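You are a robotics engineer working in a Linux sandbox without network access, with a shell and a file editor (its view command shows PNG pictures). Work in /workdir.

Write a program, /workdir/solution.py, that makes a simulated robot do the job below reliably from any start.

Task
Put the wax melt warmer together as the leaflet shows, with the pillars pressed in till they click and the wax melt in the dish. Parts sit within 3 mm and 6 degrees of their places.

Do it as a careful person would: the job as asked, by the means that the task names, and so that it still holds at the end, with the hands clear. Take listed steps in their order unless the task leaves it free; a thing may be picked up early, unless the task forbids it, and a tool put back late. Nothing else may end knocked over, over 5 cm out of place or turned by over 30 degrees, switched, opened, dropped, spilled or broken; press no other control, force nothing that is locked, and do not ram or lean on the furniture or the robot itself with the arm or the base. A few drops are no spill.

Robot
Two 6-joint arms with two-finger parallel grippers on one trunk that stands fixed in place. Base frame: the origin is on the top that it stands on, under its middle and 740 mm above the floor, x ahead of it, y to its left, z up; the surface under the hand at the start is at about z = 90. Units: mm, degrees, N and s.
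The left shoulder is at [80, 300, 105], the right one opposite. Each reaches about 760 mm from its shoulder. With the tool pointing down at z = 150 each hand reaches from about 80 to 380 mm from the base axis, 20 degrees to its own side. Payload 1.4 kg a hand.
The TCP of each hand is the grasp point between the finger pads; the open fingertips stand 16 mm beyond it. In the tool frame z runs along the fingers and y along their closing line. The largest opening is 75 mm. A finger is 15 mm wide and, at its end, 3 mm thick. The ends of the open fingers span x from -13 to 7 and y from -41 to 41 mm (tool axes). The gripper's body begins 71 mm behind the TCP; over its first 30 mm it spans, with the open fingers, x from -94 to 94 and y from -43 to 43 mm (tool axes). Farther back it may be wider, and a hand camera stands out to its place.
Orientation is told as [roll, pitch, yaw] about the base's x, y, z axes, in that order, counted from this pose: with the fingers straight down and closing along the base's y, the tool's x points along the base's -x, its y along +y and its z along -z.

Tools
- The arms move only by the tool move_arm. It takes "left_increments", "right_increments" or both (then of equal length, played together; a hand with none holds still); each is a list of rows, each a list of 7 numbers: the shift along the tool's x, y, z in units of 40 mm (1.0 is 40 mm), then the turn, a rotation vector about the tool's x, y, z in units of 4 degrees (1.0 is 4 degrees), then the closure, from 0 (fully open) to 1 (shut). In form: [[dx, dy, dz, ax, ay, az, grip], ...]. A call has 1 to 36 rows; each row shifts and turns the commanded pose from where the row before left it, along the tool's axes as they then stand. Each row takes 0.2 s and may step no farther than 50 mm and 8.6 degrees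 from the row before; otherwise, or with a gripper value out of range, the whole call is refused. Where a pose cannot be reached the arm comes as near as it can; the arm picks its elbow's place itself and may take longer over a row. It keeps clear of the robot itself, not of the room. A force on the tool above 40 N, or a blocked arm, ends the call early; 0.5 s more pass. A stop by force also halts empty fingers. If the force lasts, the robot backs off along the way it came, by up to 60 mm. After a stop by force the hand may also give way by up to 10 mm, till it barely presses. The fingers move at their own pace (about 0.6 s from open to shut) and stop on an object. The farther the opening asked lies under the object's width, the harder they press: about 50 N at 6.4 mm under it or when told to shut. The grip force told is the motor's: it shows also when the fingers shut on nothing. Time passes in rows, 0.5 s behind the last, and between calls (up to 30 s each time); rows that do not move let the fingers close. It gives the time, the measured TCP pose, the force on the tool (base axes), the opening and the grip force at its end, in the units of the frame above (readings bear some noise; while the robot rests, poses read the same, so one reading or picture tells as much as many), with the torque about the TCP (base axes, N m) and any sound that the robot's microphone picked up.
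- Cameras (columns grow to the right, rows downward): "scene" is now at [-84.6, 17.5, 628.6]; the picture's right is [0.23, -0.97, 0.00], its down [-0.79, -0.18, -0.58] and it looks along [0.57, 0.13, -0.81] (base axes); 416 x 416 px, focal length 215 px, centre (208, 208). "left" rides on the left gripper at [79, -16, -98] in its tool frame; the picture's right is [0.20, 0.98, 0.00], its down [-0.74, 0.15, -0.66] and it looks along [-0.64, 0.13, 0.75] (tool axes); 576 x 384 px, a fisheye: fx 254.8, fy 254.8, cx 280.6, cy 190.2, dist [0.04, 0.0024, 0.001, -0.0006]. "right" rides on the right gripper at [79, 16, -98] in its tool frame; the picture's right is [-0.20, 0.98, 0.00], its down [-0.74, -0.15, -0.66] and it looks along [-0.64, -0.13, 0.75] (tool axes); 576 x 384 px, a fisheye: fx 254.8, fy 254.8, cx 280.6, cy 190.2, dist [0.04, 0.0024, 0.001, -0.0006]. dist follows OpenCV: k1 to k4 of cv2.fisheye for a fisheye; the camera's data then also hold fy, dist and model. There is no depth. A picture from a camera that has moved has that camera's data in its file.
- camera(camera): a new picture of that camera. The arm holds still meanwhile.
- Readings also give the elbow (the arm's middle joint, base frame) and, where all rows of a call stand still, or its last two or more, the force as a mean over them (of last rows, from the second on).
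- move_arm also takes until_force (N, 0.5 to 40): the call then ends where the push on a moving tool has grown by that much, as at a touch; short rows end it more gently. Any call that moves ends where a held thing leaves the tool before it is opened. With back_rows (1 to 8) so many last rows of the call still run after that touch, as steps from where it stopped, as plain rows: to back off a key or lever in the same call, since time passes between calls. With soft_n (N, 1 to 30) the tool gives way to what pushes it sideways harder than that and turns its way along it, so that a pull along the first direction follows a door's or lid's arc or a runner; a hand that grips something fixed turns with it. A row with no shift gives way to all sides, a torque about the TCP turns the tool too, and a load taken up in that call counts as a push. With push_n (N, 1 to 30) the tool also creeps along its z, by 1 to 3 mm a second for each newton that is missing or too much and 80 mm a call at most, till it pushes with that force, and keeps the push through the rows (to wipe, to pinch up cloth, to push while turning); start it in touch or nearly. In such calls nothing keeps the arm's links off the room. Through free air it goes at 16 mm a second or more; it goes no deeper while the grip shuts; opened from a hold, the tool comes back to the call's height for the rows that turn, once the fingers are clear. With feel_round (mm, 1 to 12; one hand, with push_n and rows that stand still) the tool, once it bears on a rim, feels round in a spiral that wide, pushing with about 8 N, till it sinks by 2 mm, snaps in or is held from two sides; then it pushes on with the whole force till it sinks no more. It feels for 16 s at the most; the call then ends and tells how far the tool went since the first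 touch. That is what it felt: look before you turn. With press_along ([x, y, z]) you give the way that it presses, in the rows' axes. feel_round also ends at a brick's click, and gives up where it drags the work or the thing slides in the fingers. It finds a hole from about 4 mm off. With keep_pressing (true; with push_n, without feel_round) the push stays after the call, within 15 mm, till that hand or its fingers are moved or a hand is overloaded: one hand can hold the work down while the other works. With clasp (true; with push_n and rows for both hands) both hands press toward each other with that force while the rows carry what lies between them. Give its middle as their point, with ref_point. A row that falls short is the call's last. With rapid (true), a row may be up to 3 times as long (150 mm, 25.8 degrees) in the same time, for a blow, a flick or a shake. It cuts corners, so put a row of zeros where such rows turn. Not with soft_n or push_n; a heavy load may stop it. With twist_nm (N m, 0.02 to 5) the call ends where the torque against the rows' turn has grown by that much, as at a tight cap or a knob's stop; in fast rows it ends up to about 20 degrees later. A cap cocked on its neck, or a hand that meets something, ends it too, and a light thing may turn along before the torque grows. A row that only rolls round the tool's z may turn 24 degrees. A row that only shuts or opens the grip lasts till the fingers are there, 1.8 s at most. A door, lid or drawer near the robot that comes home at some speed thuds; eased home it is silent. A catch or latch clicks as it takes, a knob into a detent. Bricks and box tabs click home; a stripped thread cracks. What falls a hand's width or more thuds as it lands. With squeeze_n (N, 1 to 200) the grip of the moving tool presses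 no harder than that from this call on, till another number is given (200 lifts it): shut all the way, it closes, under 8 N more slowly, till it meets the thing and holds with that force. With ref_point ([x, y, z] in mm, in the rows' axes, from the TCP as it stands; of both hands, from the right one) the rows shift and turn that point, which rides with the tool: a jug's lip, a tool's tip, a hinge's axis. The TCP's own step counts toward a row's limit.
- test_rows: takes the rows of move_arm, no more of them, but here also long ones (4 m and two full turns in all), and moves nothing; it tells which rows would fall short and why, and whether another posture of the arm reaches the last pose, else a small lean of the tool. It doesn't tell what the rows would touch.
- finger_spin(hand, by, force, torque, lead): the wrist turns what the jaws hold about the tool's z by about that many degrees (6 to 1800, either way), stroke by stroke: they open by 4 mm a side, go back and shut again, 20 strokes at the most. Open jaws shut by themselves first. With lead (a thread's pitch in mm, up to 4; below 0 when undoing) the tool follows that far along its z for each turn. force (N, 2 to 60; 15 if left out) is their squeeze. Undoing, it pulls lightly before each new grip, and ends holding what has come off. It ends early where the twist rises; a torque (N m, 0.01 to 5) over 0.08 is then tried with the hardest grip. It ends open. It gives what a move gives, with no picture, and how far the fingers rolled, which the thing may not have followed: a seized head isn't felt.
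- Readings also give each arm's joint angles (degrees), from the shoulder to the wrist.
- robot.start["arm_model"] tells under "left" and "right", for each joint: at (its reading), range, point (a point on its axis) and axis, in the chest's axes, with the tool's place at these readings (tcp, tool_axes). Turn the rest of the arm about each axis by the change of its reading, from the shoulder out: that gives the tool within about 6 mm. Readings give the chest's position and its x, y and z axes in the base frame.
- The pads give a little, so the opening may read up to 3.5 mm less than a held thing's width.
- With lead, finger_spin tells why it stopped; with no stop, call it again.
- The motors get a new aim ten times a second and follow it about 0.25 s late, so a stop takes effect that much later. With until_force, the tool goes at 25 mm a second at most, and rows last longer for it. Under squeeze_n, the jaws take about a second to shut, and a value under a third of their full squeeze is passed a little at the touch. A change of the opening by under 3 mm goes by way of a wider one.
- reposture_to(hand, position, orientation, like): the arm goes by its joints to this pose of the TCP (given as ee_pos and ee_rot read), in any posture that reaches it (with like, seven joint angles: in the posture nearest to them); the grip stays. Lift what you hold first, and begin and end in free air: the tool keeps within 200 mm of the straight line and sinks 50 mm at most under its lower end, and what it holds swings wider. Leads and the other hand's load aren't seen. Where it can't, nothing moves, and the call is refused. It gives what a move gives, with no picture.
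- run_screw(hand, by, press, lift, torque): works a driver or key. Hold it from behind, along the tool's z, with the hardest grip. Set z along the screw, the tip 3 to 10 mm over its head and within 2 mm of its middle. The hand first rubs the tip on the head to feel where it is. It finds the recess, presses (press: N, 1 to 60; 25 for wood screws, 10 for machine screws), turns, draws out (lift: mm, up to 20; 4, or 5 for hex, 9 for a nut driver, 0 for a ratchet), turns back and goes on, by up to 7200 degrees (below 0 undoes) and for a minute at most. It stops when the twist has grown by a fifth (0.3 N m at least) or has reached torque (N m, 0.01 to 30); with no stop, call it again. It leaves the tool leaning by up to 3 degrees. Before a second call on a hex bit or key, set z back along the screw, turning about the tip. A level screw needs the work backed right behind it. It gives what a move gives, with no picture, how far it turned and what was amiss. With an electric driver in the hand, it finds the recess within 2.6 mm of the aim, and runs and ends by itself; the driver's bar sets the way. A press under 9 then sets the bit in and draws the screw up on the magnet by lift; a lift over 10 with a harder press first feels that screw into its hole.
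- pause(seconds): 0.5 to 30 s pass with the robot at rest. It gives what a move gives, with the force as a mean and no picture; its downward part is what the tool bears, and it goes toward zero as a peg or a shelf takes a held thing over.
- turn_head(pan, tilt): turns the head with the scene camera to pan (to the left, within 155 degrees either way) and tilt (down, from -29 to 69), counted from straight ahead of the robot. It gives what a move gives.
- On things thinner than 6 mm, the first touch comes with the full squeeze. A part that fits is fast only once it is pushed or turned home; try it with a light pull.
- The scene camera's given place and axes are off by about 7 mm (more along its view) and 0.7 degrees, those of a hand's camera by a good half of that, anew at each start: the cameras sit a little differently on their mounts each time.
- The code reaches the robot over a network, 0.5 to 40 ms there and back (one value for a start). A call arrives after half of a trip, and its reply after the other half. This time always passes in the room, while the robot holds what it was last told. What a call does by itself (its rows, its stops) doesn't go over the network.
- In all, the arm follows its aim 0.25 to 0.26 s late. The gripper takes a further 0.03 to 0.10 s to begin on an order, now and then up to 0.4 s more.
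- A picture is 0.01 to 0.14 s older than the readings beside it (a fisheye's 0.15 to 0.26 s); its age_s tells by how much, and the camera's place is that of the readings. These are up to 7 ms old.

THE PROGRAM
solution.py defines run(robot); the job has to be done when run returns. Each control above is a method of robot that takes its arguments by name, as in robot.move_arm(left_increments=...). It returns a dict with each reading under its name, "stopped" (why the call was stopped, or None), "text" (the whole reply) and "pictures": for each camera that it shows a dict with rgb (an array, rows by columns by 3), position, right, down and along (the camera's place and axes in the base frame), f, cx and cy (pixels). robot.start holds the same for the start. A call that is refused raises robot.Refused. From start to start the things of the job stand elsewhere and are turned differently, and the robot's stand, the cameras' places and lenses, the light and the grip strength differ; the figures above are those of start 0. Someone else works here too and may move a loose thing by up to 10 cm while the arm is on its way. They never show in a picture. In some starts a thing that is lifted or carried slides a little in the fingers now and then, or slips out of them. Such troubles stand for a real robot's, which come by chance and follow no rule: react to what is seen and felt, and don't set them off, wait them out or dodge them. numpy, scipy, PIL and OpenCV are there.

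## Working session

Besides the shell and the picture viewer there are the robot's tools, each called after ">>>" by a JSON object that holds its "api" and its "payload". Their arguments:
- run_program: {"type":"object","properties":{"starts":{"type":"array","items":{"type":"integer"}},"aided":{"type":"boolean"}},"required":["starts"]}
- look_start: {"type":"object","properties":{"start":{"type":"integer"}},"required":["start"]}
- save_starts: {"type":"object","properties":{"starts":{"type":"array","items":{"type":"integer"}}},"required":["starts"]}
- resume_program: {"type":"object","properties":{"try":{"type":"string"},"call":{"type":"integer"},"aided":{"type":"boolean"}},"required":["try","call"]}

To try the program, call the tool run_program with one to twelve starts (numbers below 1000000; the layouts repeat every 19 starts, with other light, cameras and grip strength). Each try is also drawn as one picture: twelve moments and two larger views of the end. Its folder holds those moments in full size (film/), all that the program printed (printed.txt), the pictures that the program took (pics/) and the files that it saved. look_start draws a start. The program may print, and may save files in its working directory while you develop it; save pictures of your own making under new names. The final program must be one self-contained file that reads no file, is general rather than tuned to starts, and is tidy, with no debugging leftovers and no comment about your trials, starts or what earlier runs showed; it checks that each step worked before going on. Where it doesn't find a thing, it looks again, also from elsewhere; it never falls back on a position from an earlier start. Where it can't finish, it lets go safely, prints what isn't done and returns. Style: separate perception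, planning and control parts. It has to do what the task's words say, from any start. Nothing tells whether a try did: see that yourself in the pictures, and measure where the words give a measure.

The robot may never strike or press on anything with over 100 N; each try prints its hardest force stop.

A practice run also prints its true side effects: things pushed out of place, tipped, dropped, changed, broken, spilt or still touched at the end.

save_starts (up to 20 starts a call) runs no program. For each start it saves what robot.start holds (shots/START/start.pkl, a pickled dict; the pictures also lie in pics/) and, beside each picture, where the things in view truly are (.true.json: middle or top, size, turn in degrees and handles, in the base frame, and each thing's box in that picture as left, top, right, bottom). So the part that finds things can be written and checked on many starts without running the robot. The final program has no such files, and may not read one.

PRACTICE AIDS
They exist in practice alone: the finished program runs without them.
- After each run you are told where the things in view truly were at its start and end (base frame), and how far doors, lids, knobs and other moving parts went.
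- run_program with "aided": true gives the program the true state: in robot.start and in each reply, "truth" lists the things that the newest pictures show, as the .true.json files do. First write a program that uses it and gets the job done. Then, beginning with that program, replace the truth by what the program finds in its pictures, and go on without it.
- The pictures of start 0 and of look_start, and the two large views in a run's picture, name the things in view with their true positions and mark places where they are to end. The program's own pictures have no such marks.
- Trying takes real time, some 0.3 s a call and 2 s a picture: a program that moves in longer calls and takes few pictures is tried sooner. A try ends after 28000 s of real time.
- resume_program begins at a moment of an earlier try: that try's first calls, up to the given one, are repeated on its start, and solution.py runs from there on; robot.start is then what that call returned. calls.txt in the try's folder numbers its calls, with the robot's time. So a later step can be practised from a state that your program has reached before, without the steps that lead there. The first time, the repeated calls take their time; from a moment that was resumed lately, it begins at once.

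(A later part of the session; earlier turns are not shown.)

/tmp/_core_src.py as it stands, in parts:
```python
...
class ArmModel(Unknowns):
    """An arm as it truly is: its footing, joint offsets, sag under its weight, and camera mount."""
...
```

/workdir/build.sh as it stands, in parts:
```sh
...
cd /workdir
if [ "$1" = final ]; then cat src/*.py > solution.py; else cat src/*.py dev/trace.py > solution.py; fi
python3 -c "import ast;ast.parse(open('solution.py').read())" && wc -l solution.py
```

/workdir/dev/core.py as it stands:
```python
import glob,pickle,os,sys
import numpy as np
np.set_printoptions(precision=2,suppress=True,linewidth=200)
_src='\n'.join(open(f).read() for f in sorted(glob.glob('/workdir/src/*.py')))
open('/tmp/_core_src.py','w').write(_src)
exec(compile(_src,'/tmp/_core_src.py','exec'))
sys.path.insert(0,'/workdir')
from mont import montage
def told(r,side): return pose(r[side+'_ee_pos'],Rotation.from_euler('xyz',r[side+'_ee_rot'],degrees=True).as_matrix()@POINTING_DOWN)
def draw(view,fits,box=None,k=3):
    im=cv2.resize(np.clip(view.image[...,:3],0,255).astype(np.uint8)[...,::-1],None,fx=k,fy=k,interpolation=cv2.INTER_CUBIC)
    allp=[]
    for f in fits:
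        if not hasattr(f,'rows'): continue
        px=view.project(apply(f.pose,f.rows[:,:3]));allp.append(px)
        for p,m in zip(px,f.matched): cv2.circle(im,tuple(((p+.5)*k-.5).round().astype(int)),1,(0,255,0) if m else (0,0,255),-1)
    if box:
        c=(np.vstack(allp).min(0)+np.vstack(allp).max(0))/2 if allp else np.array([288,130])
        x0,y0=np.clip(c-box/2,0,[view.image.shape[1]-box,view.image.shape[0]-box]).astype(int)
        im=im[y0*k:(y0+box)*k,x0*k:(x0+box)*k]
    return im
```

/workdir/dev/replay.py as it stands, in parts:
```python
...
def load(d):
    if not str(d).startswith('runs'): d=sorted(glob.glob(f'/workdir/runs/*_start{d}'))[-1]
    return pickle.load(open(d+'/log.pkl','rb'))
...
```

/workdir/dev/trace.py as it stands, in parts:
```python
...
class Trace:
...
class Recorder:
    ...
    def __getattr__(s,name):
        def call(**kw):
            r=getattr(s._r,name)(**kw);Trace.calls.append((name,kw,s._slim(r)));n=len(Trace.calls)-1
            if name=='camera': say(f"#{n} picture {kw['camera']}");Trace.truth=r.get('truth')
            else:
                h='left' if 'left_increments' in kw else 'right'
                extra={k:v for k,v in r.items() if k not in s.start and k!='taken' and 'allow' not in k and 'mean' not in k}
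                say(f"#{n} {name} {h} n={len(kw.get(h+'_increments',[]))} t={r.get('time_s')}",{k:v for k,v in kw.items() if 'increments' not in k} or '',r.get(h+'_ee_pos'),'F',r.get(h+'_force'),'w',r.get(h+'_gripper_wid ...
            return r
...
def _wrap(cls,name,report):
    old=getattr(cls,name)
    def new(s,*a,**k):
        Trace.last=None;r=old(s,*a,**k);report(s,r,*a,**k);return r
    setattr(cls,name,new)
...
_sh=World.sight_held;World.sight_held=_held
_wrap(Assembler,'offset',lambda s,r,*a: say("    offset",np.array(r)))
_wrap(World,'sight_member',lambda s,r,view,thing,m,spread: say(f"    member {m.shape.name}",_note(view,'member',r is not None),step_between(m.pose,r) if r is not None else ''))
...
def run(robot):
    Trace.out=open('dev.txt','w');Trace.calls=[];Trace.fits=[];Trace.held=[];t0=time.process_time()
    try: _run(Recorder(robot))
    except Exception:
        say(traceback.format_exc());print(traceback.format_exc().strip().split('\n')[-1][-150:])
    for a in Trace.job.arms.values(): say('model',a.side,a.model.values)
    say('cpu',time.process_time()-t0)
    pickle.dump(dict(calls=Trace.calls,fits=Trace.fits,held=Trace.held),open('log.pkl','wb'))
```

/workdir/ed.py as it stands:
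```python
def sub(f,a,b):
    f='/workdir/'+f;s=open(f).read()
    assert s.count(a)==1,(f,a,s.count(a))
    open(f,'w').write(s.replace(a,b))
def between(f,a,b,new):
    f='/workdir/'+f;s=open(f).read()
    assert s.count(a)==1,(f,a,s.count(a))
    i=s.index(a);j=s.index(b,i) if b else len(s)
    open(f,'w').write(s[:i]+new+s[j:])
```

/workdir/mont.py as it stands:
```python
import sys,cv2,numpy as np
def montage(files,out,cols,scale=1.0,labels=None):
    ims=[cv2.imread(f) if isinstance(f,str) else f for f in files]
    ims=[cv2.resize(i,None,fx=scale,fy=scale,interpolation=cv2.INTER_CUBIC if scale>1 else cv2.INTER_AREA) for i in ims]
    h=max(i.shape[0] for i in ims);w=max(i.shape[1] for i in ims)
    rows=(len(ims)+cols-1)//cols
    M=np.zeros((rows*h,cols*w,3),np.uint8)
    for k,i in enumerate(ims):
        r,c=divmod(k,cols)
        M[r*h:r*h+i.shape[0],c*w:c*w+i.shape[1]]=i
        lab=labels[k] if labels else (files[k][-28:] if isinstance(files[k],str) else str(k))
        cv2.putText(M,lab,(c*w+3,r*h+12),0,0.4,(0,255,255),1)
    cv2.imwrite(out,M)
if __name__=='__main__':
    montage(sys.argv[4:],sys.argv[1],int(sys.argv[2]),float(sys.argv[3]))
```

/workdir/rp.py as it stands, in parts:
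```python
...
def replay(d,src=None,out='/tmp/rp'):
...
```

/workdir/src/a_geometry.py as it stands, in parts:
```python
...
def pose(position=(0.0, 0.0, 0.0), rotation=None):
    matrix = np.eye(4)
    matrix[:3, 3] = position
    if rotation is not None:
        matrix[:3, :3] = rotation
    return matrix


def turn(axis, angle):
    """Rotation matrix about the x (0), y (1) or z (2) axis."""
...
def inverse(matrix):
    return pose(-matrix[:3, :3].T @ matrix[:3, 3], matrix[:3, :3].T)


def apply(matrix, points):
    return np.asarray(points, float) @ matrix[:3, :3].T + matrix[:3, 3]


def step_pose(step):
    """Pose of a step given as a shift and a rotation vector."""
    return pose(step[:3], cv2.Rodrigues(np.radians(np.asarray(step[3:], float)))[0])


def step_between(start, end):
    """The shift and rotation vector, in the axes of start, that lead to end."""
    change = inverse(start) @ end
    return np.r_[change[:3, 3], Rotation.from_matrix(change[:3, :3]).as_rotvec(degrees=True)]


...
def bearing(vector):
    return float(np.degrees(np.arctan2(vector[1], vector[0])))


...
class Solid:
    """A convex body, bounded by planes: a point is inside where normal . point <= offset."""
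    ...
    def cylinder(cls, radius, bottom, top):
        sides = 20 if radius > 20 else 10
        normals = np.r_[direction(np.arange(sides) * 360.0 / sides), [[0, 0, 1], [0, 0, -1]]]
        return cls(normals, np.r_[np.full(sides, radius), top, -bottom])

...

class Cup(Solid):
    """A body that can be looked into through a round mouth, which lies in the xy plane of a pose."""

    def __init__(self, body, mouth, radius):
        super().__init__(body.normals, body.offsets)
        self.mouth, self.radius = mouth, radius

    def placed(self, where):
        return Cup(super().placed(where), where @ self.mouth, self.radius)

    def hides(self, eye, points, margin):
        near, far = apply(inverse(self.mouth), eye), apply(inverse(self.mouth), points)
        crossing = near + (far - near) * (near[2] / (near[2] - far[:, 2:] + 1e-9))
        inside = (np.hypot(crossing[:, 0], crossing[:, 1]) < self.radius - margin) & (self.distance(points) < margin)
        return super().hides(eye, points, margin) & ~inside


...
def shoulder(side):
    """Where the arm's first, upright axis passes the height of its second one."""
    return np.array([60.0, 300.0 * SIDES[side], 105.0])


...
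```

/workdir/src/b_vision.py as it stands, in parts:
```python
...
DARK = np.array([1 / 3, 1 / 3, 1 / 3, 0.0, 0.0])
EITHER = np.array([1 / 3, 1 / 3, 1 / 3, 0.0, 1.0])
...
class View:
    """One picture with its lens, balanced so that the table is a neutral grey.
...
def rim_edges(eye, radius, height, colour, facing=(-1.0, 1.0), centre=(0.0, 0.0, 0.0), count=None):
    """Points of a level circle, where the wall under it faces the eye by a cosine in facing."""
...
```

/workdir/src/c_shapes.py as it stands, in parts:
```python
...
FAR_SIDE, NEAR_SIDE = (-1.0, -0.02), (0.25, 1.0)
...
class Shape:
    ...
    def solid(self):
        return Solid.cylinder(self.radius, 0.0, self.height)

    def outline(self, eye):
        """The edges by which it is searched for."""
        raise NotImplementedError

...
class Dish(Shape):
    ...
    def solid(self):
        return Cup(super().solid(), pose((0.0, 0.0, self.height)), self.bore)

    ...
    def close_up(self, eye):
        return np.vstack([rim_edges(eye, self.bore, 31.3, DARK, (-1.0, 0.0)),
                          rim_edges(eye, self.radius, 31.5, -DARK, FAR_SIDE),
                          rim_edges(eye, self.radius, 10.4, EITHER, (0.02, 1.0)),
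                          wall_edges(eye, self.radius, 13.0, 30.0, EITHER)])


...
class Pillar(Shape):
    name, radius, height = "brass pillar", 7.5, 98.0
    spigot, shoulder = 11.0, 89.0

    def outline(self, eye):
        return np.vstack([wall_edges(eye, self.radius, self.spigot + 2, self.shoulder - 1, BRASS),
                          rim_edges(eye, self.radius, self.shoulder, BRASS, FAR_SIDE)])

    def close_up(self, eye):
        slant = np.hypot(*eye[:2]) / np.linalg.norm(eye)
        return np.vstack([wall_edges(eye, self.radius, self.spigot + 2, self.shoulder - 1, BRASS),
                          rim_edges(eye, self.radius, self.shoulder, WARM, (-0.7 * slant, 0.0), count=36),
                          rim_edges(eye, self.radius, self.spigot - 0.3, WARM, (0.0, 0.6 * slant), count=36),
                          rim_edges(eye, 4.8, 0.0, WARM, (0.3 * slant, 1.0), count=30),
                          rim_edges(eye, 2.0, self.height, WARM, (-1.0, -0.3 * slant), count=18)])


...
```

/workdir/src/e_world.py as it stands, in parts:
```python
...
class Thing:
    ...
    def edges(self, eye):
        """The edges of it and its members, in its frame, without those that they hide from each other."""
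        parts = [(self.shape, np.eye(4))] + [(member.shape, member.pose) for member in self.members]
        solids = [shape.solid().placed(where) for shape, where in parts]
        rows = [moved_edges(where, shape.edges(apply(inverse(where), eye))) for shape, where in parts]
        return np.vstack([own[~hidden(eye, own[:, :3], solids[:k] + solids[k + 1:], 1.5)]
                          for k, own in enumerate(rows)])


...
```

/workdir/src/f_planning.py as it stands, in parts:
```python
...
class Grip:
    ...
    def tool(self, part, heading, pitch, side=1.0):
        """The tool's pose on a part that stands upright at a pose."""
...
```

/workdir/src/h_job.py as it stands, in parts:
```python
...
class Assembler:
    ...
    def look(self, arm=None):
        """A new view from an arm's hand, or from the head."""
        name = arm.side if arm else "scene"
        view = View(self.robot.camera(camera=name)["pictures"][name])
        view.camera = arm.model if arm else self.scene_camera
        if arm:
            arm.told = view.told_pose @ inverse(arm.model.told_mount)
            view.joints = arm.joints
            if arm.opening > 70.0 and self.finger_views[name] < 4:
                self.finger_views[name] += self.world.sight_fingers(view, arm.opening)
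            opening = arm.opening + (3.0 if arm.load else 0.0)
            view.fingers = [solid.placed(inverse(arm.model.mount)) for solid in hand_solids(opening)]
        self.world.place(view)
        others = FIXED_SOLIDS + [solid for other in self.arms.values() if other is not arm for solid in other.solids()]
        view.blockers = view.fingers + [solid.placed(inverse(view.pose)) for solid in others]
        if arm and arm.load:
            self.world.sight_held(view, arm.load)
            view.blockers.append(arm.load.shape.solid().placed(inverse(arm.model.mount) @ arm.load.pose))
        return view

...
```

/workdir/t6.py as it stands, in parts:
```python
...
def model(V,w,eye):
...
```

```bash
cd /workdir && cat > t17.py <<'EOF'
exec(open('dev/core.py').read())
D=pickle.load(open(f'v/sight_{sys.argv[1]}.pkl','rb'))
m=ArmModel('left',D['mount']['left']);m.values=D['values']['left']
last=None
for side,q,tp,sid,sp,p,step,cov in D['S']:
    if side!='left' or sid is None: continue
    seen=p@step_pose(step)
    cam=m.tool(q)@m.mount
    if np.linalg.norm(p[:3,3])>260: continue
    e=step_between(inverse(cam)@sp,seen);sd=np.sqrt(np.diag(cov))
    if last is not None and np.abs(q-last).max()<4: continue
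    last=q
    az=bearing(cam[:3,3]-shoulder('left'));R=turn(2,-az)@sp[:3,:3]
    print(sid,q.round().astype(int),(R@e[:3]).round(1),(R@e[3:]).round(1),'sd',sd.round(1)[[2,4]])
print([(t['name'],t['centre']) for t in D['truth']])
print({s[3]:s[4][:2,3].round(1).tolist() for s in D['S'] if s[3] is not None})
EOF
OMP_NUM_THREADS=1 python3 t17.py 0 | sed 's/  */ /g'
```

```text
6 [-10 27 82 63 92 11] [ 4.4 -0.4 -3.5] [-0.2 0.4 0.4] sd [0.7 1. ]
6 [-11 30 86 57 92 10] [-0.2 0.4 -1. ] [-0.5 -0.7 0.4] sd [0.5 0.9]
7 [ 51 -21 134 60 92 35] [-0.4 -0.2 -1.4] [-0.7 0.4 -0.1] sd [0.4 0.4]
8 [ 50 -21 139 57 92 35] [ 0.3 0.4 -0.8] [-0.2 0.2 -0. ] sd [0.3 0.3]
8 [ 51 -22 131 65 92 35] [ 0.3 -0.2 1.7] [-0. -0.3 -0.1] sd [0.3 0.2]
3 [15 28 67 67 90 -3] [ 1.6 -0.3 -0.1] [ 0.2 -0.5 -0.1] sd [0.3 0.1]
9 [15 30 72 61 90 -3] [ 1.9 0.7 -1.6] [ 0.3 -0.5 -0.2] sd [0.2 0.1]
8 [ 55 -22 121 62 90 -3] [-2.4 0.6 -2.2] [ 0. -0.1 0.2] sd [0.6 0.3]
8 [ 55 -21 125 58 89 -4] [-1.7 0.6 -1.2] [-0.1 -0.1 0.2] sd [0.4 0.2]
8 [ 54 -21 118 66 89 -4] [-1.8 -0.2 2.9] [-0.1 0.1 -0. ] sd [0.4 0.2]
10 [ 9 33 58 75 90 -4] [ 3.2 0.1 -1.2] [ 0.1 0.1 -0.1] sd [0.5 0.1]
10 [ 9 37 53 78 90 -3] [0.1 1.4 1.2] [ 0.2 -0.1 0.1] sd [0.4 0.1]
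10 [ 9 36 61 70 90 -3] [-0.3 0.4 0.7] [ 0.2 -0.5 0.1] sd [0.3 0.1]
10 [ 9 36 65 66 90 -4] [-0.9 -0.2 0.7] [ 0.2 -0.7 0.2] sd [0.3 0.1]
11 [ 71 -28 123 75 96 37] [-2.4 -2.7 -3.1] [-0.4 0.3 0.1] sd [0.4 0.4]
11 [ 71 -29 130 68 96 37] [ 0.2 -0.1 -1.2] [-0.2 -0.1 0.1] sd [0.4 0.3]
11 [ 70 -28 123 75 95 36] [-0.5 -0.7 2.2] [ 0. 0. -0.1] sd [0.3 0.1]
10 [ 3 37 54 77 91 -3] [ 3.3 0.3 -1.5] [ 0.1 -0.3 -0.1] sd [0.7 0.2]
10 [ 3 38 58 71 90 -3] [-1.1 -0.8 0.3] [-0.1 -0.1 -0.2] sd [0.6 0.2]
12 [ 30 -23 119 81 89 29] [-2. -2.6 -2.5] [-0.2 0.2 0. ] sd [0.6 0.1]
12 [ 36 -32 127 75 95 35] [-0.1 0.2 -0.6] [-0. -0. -0.1] sd [0.4 0.1]
12 [ 35 -28 117 82 93 34] [-0.5 -0.3 2.6] [ 0. 0.2 -0.2] sd [0.4 0.1]
1 [ 44 12 104 52 93 20] [ 1.5 -0.4 -1.9] [ 0.1 0.4 -0. ] sd [0.2 0.3]
1 [ 44 15 108 44 93 20] [-1.1 1. -0.4] [0.2 0. 0.2] sd [0.1 0.2]
12 [ 46 -23 117 74 86 -25] [-3.3 0.7 -0. ] [2.1 2.5 0.5] sd [1.4 0.7]
12 [ 46 -24 121 71 86 -25] [0.2 0.1 0.6] [2.6 3. 0.4] sd [1.4 0.9]
12 [ 45 -24 114 77 86 -25] [0. 0.3 2.5] [-0.2 0.1 1. ] sd [0.2 0.1]
4 [ 24 4 112 51 90 -3] [ 0.9 -0.6 -0.7] [ 0.8 -2. -0.3] sd [2.3 4.2]
4 [ 24 7 116 43 90 -3] [-1.5 -0.4 -0.2] [-0.8 3.6 -0.2] sd [1.4 3. ]
[('slate base', [151.0, 174.0, 11.0]), ('tealight', [440.0, 365.0, 8.0]), ('dish ring', [289.0, 40.0, 5.0]), ('melt dish', [500.0, -48.0, 16.0]), ('wax melt', [337.0, 184.0, 10.0]), ('brass pillar', [501.0, 282.0, 60.0]), ('brass pillar', [489.0, 238.0, 60.0]), ('brass pillar', [478.0, 195.0, 60.0]), ('pillar rack', [489.0, 238.0, 11.0]), ('warmer leaflet', [672.0, 183.0, 133.0]), ('second window handle', [555.0, -263.0, 487.0])]
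{0: [512.7, 127.6], 1: [283.7, 42.7], 2: [143.1, 175.1], 3: [482.3, 245.3], 4: [327.8, 188.3], 5: [495.8, -41.3], 6: [428.2, 372.1], 7: [141.6, 179.5], 8: [143.5, 175.2], 9: [477.7, 244.7], 10: [481.1, 245.7], 11: [144.7, 174.7], 12: [143.3, 174.4], 13: [282.8, 44.9]}
```

```bash
cd /workdir && python3 - <<'EOF'
from ed import *
f='src/a_geometry.py'
between(f,'class Cup(Solid):','\n\n# =====','''class Cup(Solid):
    """A body with a round hollow of some depth, whose mouth lies in the xy plane of a pose."""

    def __init__(self, body, mouth, radius, depth):
        super().__init__(body.normals, body.offsets)
        self.mouth, self.radius, self.depth = mouth, radius, depth

    def placed(self, where):
        return Cup(super().placed(where), where @ self.mouth, self.radius, self.depth)

    def hides(self, eye, points, margin):
        near, far = apply(inverse(self.mouth), eye), apply(inverse(self.mouth), points)
        crossing = near + (far - near) * (near[2] / (near[2] - far[:, 2:] + 1e-9))
        through = np.maximum(np.hypot(crossing[:, 0], crossing[:, 1]), np.hypot(far[:, 0], far[:, 1])) < self.radius - margin
        return super().hides(eye, points, margin) & ~(through & (far[:, 2] > -self.depth - 2.0))
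''')
f='src/c_shapes.py'
sub(f,'pose((0.0, 0.0, self.height)), self.bore)','pose((0.0, 0.0, self.height)), self.bore, self.height - self.floor)')
sub(f,'rim_edges(eye, self.radius, 31.5, -DARK, FAR_SIDE)','rim_edges(eye, self.radius, 31.5, EITHER, FAR_SIDE)')
sub(f,'''    def outline(self, eye):
        """The edges by which it is searched for."""''','''    def cover(self):
        """The solid by which it hides other things."""
        return self.solid()

    def outline(self, eye):
        """The edges by which it is searched for."""''')
sub(f,'''    spigot, shoulder = 11.0, 89.0
''','''    spigot, shoulder = 11.0, 89.0

    def cover(self):
        return Solid.cylinder(self.radius, 0.0, self.shoulder)
''')
f='src/e_world.py'
sub(f,'solids = [shape.solid().placed(where) for shape, where in parts]','solids = [shape.cover().placed(where) for shape, where in parts]')
sub('src/h_job.py','''        view = View(self.robot.camera''','''        self.robot.pause(seconds=0.5)
        view = View(self.robot.camera''')
sub('dev/trace.py',"""            else:
                h=""","""            elif name!='pause':
                h=""")
sub('dev/trace.py',"""if k not in s.start and k!='taken'""","""if k not in s.start and k!='taken' and 'stopped' not in k""")
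sub('dev/trace.py',"""    pickle.dump(dict(calls""","""    ids={};cal=Trace.job.world.calibration
    S=[(getattr(st.camera,'side','scene'),st.joints,st.told_pose,None if spot is None else ids.setdefault(spot,len(ids)),None if spot is None else spot.pose,p,step,cov) for st,spot,p,step,cov in cal.sightings]
    pickle.dump(dict(S=S,mount={s:a.model.told_mount for s,a in Trace.job.arms.items()},values={s:a.model.values for s,a in Trace.job.arms.items()},seen=Trace.seen,calls""")
sub('dev/trace.py',"Trace.held=[];","Trace.held=[];Trace.seen=[];")
sub('dev/trace.py',"_wrap(Assembler,'offset'","""_wrap(World,'sight',lambda s,r,view,thing,guess=None: Trace.seen.append((view.number,thing.shape.name,inverse(view.pose)@thing.pose,None,None,view.pose,[(x.normals,x.offsets) for x in view.blockers],len(thing.members))) if r else None)
_wrap(Assembler,'offset'""")
s=open('t17.py').read().replace("D=pickle.load(open(f'v/sight_{sys.argv[1]}.pkl','rb'))","exec(open('dev/replay.py').read());D=load(sys.argv[1]);D['truth']=D['calls'][0][2].get('truth') or []")
open('t17.py','w').write(s)
EOF
./build.sh
```

```text
1705 solution.py
```

>>> {"api": "run_program", "payload": {"starts": [0,1,4], "aided": true}}

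```text
start 0: the program ran to its end; ended at 344 s after 265 calls; force stops 0; side effects: none; picture: runs/013_start0/film.png
truly, at the start (base frame, mm): slate base middle [151.0, 174.0, 11.0], turned -15.0 degrees; tealight middle [440.0, 365.0, 8.0], turned 94.0 degrees; dish ring middle [289.0, 40.0, 5.0], turned -89.0 degrees; melt dish middle [500.0, -48.0, 16.0], turned 100.0 degrees; wax melt middle [337.0, 184.0, 10.0], turned 149.0 degrees; brass pillar middle [501.0, 282.0, 60.0], turned -105.0 degrees; brass pillar middle [489.0, 238.0, 60.0], turned -105.0 degrees; brass pillar middle [478.0, 195.0, 60.0], turned -105.0 degrees; pillar rack middle [489.0, 238.0, 11.0], turned -105.0 degrees; warmer leaflet middle [672.0, 183.0, 133.0], turned -135.0 degrees; second window handle middle [555.0, -263.0, 487.0], turned to 0.0 degrees (shut 0.0, open 90.0)
truly, at the end (base frame, mm): slate base middle [151.0, 174.0, 11.0], turned -15.0 degrees; dish ring middle [152.0, 174.0, 105.0], turned -135.0 degrees; melt dish middle [152.0, 174.0, 114.0], turned 136.0 degrees; wax melt middle [153.0, 174.0, 123.0], turned 116.0 degrees; brass pillar middle [163.0, 215.0, 60.0], turned -101.0 degrees; brass pillar middle [110.0, 163.0, 60.0], turned -126.0 degrees; pillar rack middle [489.0, 238.0, 11.0], turned -105.0 degrees; second window handle middle [555.0, -263.0, 487.0], turned to 0.0 degrees (shut 0.0, open 90.0); warmer leaflet middle [672.0, 183.0, 133.0], turned -135.0 degrees
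truly, parts that move: second window handle turns from 0 (shut) to 90 (open) degrees: 0 at the start, 0 to 0 on the way, 0 at the end

start 1: the program ran to its end; ended at 331 s after 251 calls; force stops 0; side effects: none; picture: runs/013_start1/film.png
truly, at the start (base frame, mm): slate base middle [207.0, 450.0, 11.0], turned -92.0 degrees; tealight middle [312.0, 339.0, 8.0], turned -91.0 degrees; dish ring middle [257.0, 147.0, 5.0], turned 153.0 degrees; melt dish middle [158.0, -30.0, 16.0], turned 49.0 degrees; wax melt middle [476.0, 384.0, 10.0], turned 151.0 degrees; brass pillar middle [423.0, 332.0, 60.0], turned -134.0 degrees; brass pillar middle [392.0, 300.0, 60.0], turned -134.0 degrees; brass pillar middle [361.0, 267.0, 60.0], turned -134.0 degrees; pillar rack middle [392.0, 300.0, 11.0], turned -134.0 degrees; warmer leaflet middle [635.0, 183.0, 133.0], turned -149.0 degrees
truly, at the end (base frame, mm): slate base middle [207.0, 450.0, 11.0], turned -93.0 degrees; dish ring middle [207.0, 450.0, 105.0], turned -93.0 degrees; melt dish middle [207.0, 450.0, 114.0], turned 164.0 degrees; wax melt middle [206.0, 449.0, 123.0], turned -176.0 degrees; brass pillar middle [184.0, 414.0, 60.0], turned -69.0 degrees; brass pillar middle [187.0, 488.0, 60.0], turned -110.0 degrees; pillar rack middle [392.0, 300.0, 11.0], turned -134.0 degrees; warmer leaflet middle [635.0, 183.0, 133.0], turned -149.0 degrees
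truly, parts that move: second window handle turns from 0 (shut) to 90 (open) degrees: 0 at the start, 0 to 0 on the way, 0 at the end

start 4: the program ran to its end; ended at 292 s after 237 calls; force stops 0; side effects: none; picture: runs/013_start4/film.png
truly, at the start (base frame, mm): slate base middle [239.0, 226.0, 11.0], turned -123.0 degrees; tealight middle [246.0, 367.0, 8.0], turned -132.0 degrees; dish ring middle [150.0, 38.0, 5.0], turned 54.0 degrees; melt dish middle [395.0, 47.0, 16.0], turned 35.0 degrees; wax melt middle [467.0, 151.0, 10.0], turned -97.0 degrees; brass pillar middle [471.0, 282.0, 60.0], turned -159.0 degrees; brass pillar middle [429.0, 266.0, 60.0], turned -159.0 degrees; brass pillar middle [387.0, 250.0, 60.0], turned -159.0 degrees; pillar rack middle [429.0, 266.0, 11.0], turned -159.0 degrees; warmer leaflet middle [701.0, 136.0, 133.0], turned -136.0 degrees; second window handle middle [555.0, -263.0, 487.0], turned to 0.0 degrees (shut 0.0, open 90.0)
truly, at the end (base frame, mm): slate base middle [238.0, 226.0, 11.0], turned -123.0 degrees; tealight middle [239.0, 226.0, 25.0], turned -178.0 degrees; dish ring middle [239.0, 226.0, 105.0], turned 118.0 degrees; melt dish middle [240.0, 226.0, 114.0], turned 50.0 degrees; wax melt middle [239.0, 227.0, 123.0], turned -101.0 degrees; brass pillar middle [200.0, 207.0, 60.0], turned -163.0 degrees; brass pillar middle [240.0, 269.0, 60.0], turned -134.0 degrees; brass pillar middle [275.0, 203.0, 60.0], turned 168.0 degrees; pillar rack middle [429.0, 266.0, 11.0], turned -159.0 degrees; second window handle middle [555.0, -263.0, 487.0], turned to 0.0 degrees (shut 0.0, open 90.0)
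truly, parts that move: second window handle turns from 0 (shut) to 90 (open) degrees: 0 at the start, 0 to 0 on the way, 0 at the end
```

```bash
cd /workdir && export OMP_NUM_THREADS=1; python3 t17.py 0 | sed 's/  */ /g' | head -32 | cut -c1-90; cat > st.py <<'EOF'
"""st.py glob : per-run summary of offsets, members, troubles"""
import sys,glob,re
for d in sorted(glob.glob('/workdir/runs/'+sys.argv[1]),key=lambda d:(d.split('_')[0],int(d.split('start')[-1]))):
    t=open(d+'/dev.txt').read();out=[]
    for part in t.split('== fit_part ')[1:]:
        name=part.split('\n')[0].split()[-1][:4]
        offs=[tuple(float(x) for x in m.split()) for m in re.findall(r'offset \[([^\]]*)\]',part)]
        mem=re.findall(r'member .*? (ok|BAD) +sh (\S+) n (\d+) sur \S+ (?:\[([^\]]*)\])?',part)
        s=name+' '+'/'.join(f'{a:.1f}' for a,b in offs[1:])+(f' h{offs[-1][1]:.1f}' if offs else '')
        if mem: m=mem[-1];s+=f" m{m[1]}"+('' if m[0]=='ok' else 'BAD')+(' (%.1f %.1f %.1f)'%tuple(float(x) for x in m[3].split()[:3]) if m[3] else '')
        n=part.count('SLIP');b=len(re.findall(r'held .* BAD',part));c=len(re.findall(r'sight .* BAD',part))
        s+=(f' SLIP{n}' if n else '')+(f' heldBAD{b}' if b else '')+(f' sightBAD{c}' if c else '')+(' snap' if 'snap' in part else '')
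        for tr in re.findall(r'!! TROUBLE (.*)',part): s+=' !!'+tr
        out.append(s)
    print(d.split('/')[-1],re.findall(r'cpu (\d+)',t));print('   '+'\n   '.join(out))
EOF
python3 st.py '013*'
```

```text
7 [-10 27 82 63 92 11] [ 0.7 -0.8 -1.8] [-0.3 -0.2 0.2] sd [1. 0.9]
7 [-11 49 48 75 91 -3] [ 0.1 0.2 -0.6] [-0.6 0.2 0.3] sd [0.7 0.9]
7 [-11 49 54 69 91 -3] [-0.4 0.4 -0.4] [-0.2 -0. 0.3] sd [0.5 0.8]
2 [ 51 -22 135 60 93 35] [-0.3 0.2 -0.5] [-0.3 0.2 0.3] sd [0.3 0.4]
2 [ 51 -20 139 55 92 35] [ 0.3 -0.8 -0.2] [-0.3 0.1 0.2] sd [0.3 0.3]
2 [ 51 -23 132 64 92 35] [ 0.1 -0.5 -0.4] [-0.2 -0.2 0.2] sd [0.3 0.2]
3 [15 28 67 67 90 -3] [ 0.2 -0.6 0.2] [ 0.2 -0.3 -0.1] sd [0.3 0.1]
3 [15 28 74 60 90 -3] [0.5 0.7 0.7] [ 0.2 -0.4 0.2] sd [0.2 0.1]
2 [ 54 -22 121 62 89 -4] [-0.5 0.1 0.1] [ 0.1 -0. -0.1] sd [0.6 0.3]
2 [ 54 -21 127 55 89 -4] [-0.3 0.1 0. ] [0. 0.3 0.2] sd [0.3 0.2]
2 [ 55 -23 119 65 89 -4] [-0.5 -0.6 0.3] [ 0.1 0. -0.2] sd [0.5 0.2]
3 [ 9 35 56 76 90 -4] [ 0. 0.3 -0. ] [ 0.2 -0.2 -0.3] sd [0.4 0.1]
3 [ 9 35 63 69 90 -3] [0.4 0.6 0.7] [ 0.1 -0.3 -0. ] sd [0.3 0.1]
2 [ 69 -29 123 74 95 36] [ 0.3 0.4 -0.2] [ 0. 0.1 -0.2] sd [0.4 0.3]
2 [ 70 -29 128 69 96 37] [-0.1 0.6 -0.1] [ 0.3 -0.3 -0.2] sd [0.4 0.3]
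2 [ 69 -29 132 65 95 36] [ 0.7 -0.3 -0.1] [ 0.1 -0.3 -0.2] sd [0.3 0.3]
2 [ 70 -28 121 76 95 36] [ 0.6 0.2 -0.2] [ 0. -0. -0.3] sd [0.4 0.1]
3 [ 3 36 53 77 90 -3] [ 0.4 -0.1 -0.1] [ 0. -0.1 -0.3] sd [0.7 0.2]
3 [ 3 37 60 70 91 -3] [ 0.4 -0.8 0. ] [-0.1 -0.1 -0.3] sd [0.5 0.2]
2 [ 38 -32 126 75 96 37] [-0.3 -0. 0.3] [0. 0. 0.] sd [0.4 0.1]
2 [ 38 -33 131 71 96 36] [-0.5 0. 0.2] [-0. 0.1 -0.1] sd [0.3 0.1]
2 [ 38 -31 124 78 95 36] [ 0.3 -0.2 -0.4] [ 0.1 0. -0.2] sd [0.3 0.1]
1 [ 44 11 105 52 93 20] [-0. -0.6 0.2] [-0. 0.3 0. ] sd [0.2 0.3]
1 [ 44 14 109 45 94 20] [-0.7 -0.5 0.2] [ 0.1 0.2 -0. ] sd [0.2 0.2]
2 [ 45 -24 118 73 86 -25] [-0.7 0.1 0.4] [2.7 2.7 0.7] sd [1.6 0.7]
2 [ 45 -25 124 68 85 -25] [-0.6 0.5 0.8] [2.7 2.1 0.2] sd [1.4 1.2]
2 [ 44 -24 114 77 85 -26] [ 0.1 0.2 -0. ] [ 0.1 -0.1 -0. ] sd [0.2 0.1]
4 [ 24 4 112 52 90 -3] [-1.2 -1. 1.6] [ 0.1 -1.6 -0.3] sd [2.3 4.3]
4 [ 24 7 117 43 90 -3] [-1. 0.2 0.6] [-0.3 3. -0.2] sd [1.3 2.9]
2 [ 56 -25 115 77 89 -4] [-0.3 -0.1 0.1] [-0.1 0.1 -0. ] sd [0.2 0.1]
2 [ 56 -26 120 73 89 -4] [-0.3 -0. 0.3] [-0. -0. -0.1] sd [0.1 0.1]
[('slate base', [151.0, 174.0, 11.0]), ('tealight', [440.0, 365.0, 8.0]), ('dish ring', [2
013_start0 ['56']
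   teal 1.5/0.9/0.6 h-0.4 m1.00 (0.1 -0.1 -0.1) sightBAD1
   pill 1.0/0.4/1.4/2.3 h-1.6 m0.91 (0.2 -1.9 -0.5) SLIP1 snap
   pill 0.9/0.1/2.9/2.8 h-3.8 m1.00 (-0.3 0.2 -0.1) SLIP1 snap
   pill 2.1/1.9/0.6/2.0/1.3 h-0.8 m0.95 (0.1 0.0 -0.1) snap
   ring 0.5/0.4 h0.6 m0.89 (0.1 -0.0 -0.0)
   dish 1.0/0.8/0.7 h1.5 m0.56 (0.1 0.8 0.2)
   melt 1.0/1.1/0.2/0.7 h-0.9 m0.77 (0.2 -0.6 0.3) heldBAD1
013_start1 ['53']
   teal 0.5/1.0 h-0.3 m0.97 (0.0 0.0 0.1)
   pill 1.4/1.0/1.1/0.1/2.0/2.7 h-0.6 m1.00 (0.1 -0.0 -0.3) snap
   pill 0.5/1.9/2.3 h-0.3 m0.98 (-0.2 0.2 -0.2) snap
   pill 0.8/2.1/2.0 h-1.4 m0.96 (-0.2 0.6 -0.2) snap
   ring 0.7/0.6 h-0.3 m0.90 (0.1 -0.0 0.0)
   dish 1.4/0.4/0.8/0.6 h1.1 m0.59 (0.6 0.2 0.4) SLIP1
   melt 1.2/0.6/0.2 h-1.7 m0.86 (1.9 1.0 -0.1) heldBAD1
013_start4 ['52']
   teal 0.5/0.1 h0.4 m0.97 (0.1 0.1 0.4)
   pill 0.9/0.5/1.9/2.3 h-0.8 m1.00 (-0.1 -0.0 -0.2) heldBAD1 snap
   pill 1.5/0.4/1.5/2.3 h-1.3 m0.98 (-1.0 0.1 -0.5)
   pill 0.1/2.4/1.7 h-3.0 m0.98 (0.5 0.0 -0.2) snap
   ring 0.4/0.5 h0.6 m0.91 (0.0 -0.1 -0.1)
   dish 0.3/0.2 h1.7 m0.94 (-0.6 0.5 0.7) SLIP1
   melt 0.7/0.6 h-1.3 m0.95 (0.7 -1.0 0.0)
```

```bash
cd /workdir && python3 - <<'EOF'
import re
for d,k in (('013_start4',2),('013_start0',2)):
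    t=open(f'runs/{d}/dev.txt').read().split('== fit_part ')[k+1]
    for l in t.split('\n')[6:]:
        if ' picture ' in l: continue
        print(re.sub(r' +',' ',l).replace('move_arm left','').replace("'until_force'",'uf').replace('[ ','[').replace(' ]',']').replace('brass pillar','').replace('slate base','')[:135])
EOF
```

```text
#91  n=14 t=132.9 [421.5, 267.0, 138.3] F [-3.6, 1.7, -1.7] w 40.0 0.1 
 sight #93 pillar rack ok sh 0.87 n 125 sur 1.9 [414.77 277.1 0.17] yaw 22.5 tilt 0.1
#94  n=5 t=135.6 [429.5, 263.1, 106.7] F [3.0, 0.6, 1.0] w 40.0 0.0 
 sight #96 pillar rack ok sh 0.81 n 108 sur 2.2 [414.47 276.97 0.33] yaw 22.5 tilt 0.1
#97  n=2 t=137.6 [432.5, 263.0, 95.5] F [-0.9, 0.1, 0.9] w 40.0 0.1 
 sight #99 pillar rack ok sh 0.82 n 103 sur 1.7 [414.48 277.62 0.2] yaw 22.5 tilt 0.1
#100  n=2 t=139.8 {'squeeze_n': 60.0} [432.4, 263.5, 94.0] F [-0.3, 0.3, 0.4] w 14.0 59.3 
#101  n=4 t=141.2 [432.9, 263.8, 115.8] F [-0.9, 0.1, -2.6] w 14.0 59.2 
 held  ok sh 0.76 n 50 sur 2.6 [-1.26 0.15 -0.79 0.23 0.27 -0.06]
== put left 
#104  n=9 t=144.7 [242.2, 264.5, 131.8] F [1.8, 0.1, 0.0] w 14.0 59.1 
 held  ok sh 0.98 n 65 sur 2.4 [-1.14 0.17 -0.81 0.09 -0.08 -0.02]
 sight #106  ok sh 0.99 n 169 sur 0.9 [224.68 232.78 0.07] yaw -120.6 tilt 0.1
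 offset [0.27 36.31]
#107  n=4 t=147.2 [242.1, 264.9, 110.8] F [-0.4, 0.2, -0.6] w 14.0 59.3 
 held  ok sh 0.98 n 65 sur 2.2 [-1.08 0.14 -0.71 0.05 0.27 -0.01]
 sight #109  ok sh 0.98 n 165 sur 0.7 [224.84 232.81 0.07] yaw -120.6 tilt 0.0
 offset [1.5 15.52]
#110  n=2 t=149.4 [242.6, 265.6, 109.3] F [-1.0, -0.4, -1.5] w 14.0 58.7 
 held  ok sh 0.94 n 62 sur 2.3 [-1.14 0.12 -0.73 -0. 0.23 0.]
 sight #112  ok sh 0.98 n 164 sur 1.1 [224.88 233.14 0.24] yaw -120.5 tilt 0.0
 offset [0.38 14.]
#113  n=6 t=152.4 {uf: 11.0} [242.8, 265.8, 94.8] F [-1.0, -0.1, 4.0] w 14.0 58.9 
 held  ok sh 0.96 n 47 sur 2.5 [-1.14 0.17 -0.85 0.01 -0.14 0.]
 sight #115  ok sh 0.97 n 167 sur 1.0 [224.49 232.6 0.31] yaw -120.6 tilt 0.0
 offset [1.48 -1.48]
#116  n=2 t=154.9 {uf: 20.0} [243.1, 265.8, 93.8] F [-2.1, -0.3, 4.1] w 14.0 58.9 stopped in row 2 (left hand): the force on the tool c
#117  n=4 t=156.2 {uf: 34.0} [240.4, 265.6, 89.1] F [-2.2, 2.6, 29.2] w 14.0 59.1 
#118  n=1 t=156.9 [242.1, 265.4, 92.3] F [-1.2, 0.8, 15.2] w 14.0 59.3 
 held  ok sh 0.96 n 45 sur 3.0 [-1.31 0.1 -1.12 -0.26 0.28 0.07]
 sight #120  ok sh 0.97 n 168 sur 3.3 [222.95 232.13 -1.17] yaw -120.6 tilt 0.5
 offset [2.31 -1.34]
#121  n=1 t=159.1 [241.3, 265.4, 89.3] F [0.7, 0.2, 1.4] w 24.0 0.0 
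#122  n=6 t=160.8 [234.0, 261.8, 133.8] F [0.7, -0.2, -0.8] w 24.0 0.1 
 sight #124  ok sh 0.92 n 205 sur 1.2 [224.73 232.32 0.59] yaw -120.6 tilt 0.1
 member  ok sh 0.98 n 55 sur 2.0 [-1. 0.08 -0.5 -0.33 -0.37 0.]

#100  n=22 t=148.6 [483.9, 236.5, 136.6] F [-4.8, 0.4, -3.4] w 40.2 0.0 
 sight #102 pillar rack ok sh 0.97 n 165 sur 1.8 [480.19 242.81 0.07] yaw -103.7 tilt 0.2
#103  n=5 t=151.3 [486.7, 236.2, 102.6] F [3.3, -0.6, 1.6] w 40.2 0.1 
 sight #105 pillar rack ok sh 0.94 n 147 sur 1.6 [480.31 243.12 0.64] yaw -103.4 tilt 0.3
#106  n=2 t=153.3 [492.4, 236.3, 92.1] F [0.0, 0.0, 0.5] w 40.2 0.1 
 sight #108 pillar rack ok sh 0.95 n 149 sur 1.5 [480.36 243.56 0.42] yaw -103.3 tilt 0.2
#109  n=2 t=155.6 {'squeeze_n': 60.0} [493.0, 236.2, 92.6] F [-2.7, -0.5, 0.5] w 14.3 50.6 
#110  n=4 t=156.9 [492.7, 235.3, 113.0] F [3.3, -0.4, -0.4] w 14.3 49.5 
 held  ok sh 0.86 n 63 sur 2.3 [0.54 -0.04 1.17 -0.32 0.32 0.06]
== put left 
#113  n=27 t=164.6 [105.4, 149.2, 131.7] F [1.9, -0.8, 0.2] w 14.3 49.4 
 held  SLIP ok sh 0.88 n 64 sur 1.3 [0.16 0. 4.2 -0.36 -0.17 0.06]
 sight #115  ok sh 0.96 n 138 sur 1.4 [143.52 172.54 -0.09] yaw -134.4 tilt 0.1
 offset [0.5 33.12]
#116  n=3 t=166.9 [106.0, 147.7, 113.6] F [-1.2, -0.4, 0.2] w 14.3 49.8 
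 held  ok sh 0.90 n 66 sur 0.9 [-0.19 0.1 4.28 -0.31 0.23 0.05]
 sight #118  ok sh 0.93 n 124 sur 1.3 [143.65 173.07 -0.11] yaw -134.1 tilt 0.1
 offset [0.94 15.08]
#119  n=2 t=169.1 [104.5, 148.5, 112.1] F [-1.1, -0.1, 0.0] w 14.3 49.7 
 held  ok sh 0.93 n 68 sur 0.8 [-0.03 0.08 4.49 -0.33 0.17 0.06]
 sight #121  ok sh 0.92 n 123 sur 1.4 [143.77 172.99 0.03] yaw -134.2 tilt 0.1
 offset [0.08 13.26]
#122  n=6 t=172.1 {uf: 11.0} [105.5, 147.7, 97.4] F [-0.1, -0.4, 0.5] w 14.3 50.0 
 held  ok sh 0.85 n 47 sur 0.7 [-0.08 0.11 4.34 -0.5 -0.42 0.09]
 sight #124  ok sh 0.92 n 123 sur 1.2 [143.44 172.62 0.01] yaw -134.2 tilt 0.2
 offset [2.92 -1.51]
#125  n=2 t=174.4 {uf: 20.0} [105.7, 147.8, 94.4] F [-1.9, -1.3, 16.4] w 14.3 50.3 {'heard': 'snap'}
#126  n=1 t=175.2 [105.6, 147.7, 95.1] F [0.1, -2.9, 8.4] w 14.3 50.4 
 held  ok sh 0.87 n 46 sur 1.1 [-0.18 0.11 4.33 -0.72 -0.62 0.13]
 sight #128  ok sh 0.87 n 116 sur 1.3 [142.74 172.76 -0.01] yaw -134.3 tilt 0.2
 offset [2.81 -3.75]
#129  n=1 t=178.2 [104.7, 148.0, 94.3] F [-1.2, -0.2, 0.2] w 24.1 0.0 
#130  n=6 t=179.9 [101.4, 151.4, 141.6] F [1.3, 2.0, -1.9] w 24.1 0.1 
 sight #132  ok sh 0.95 n 198 sur 1.7 [143.33 172.43 -0.04] yaw -134.6 tilt 0.1
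 member  ok sh 1.00 n 55 sur 0.6 [-0.3 0.25 -0.14 0.05 0.14 0.]
```

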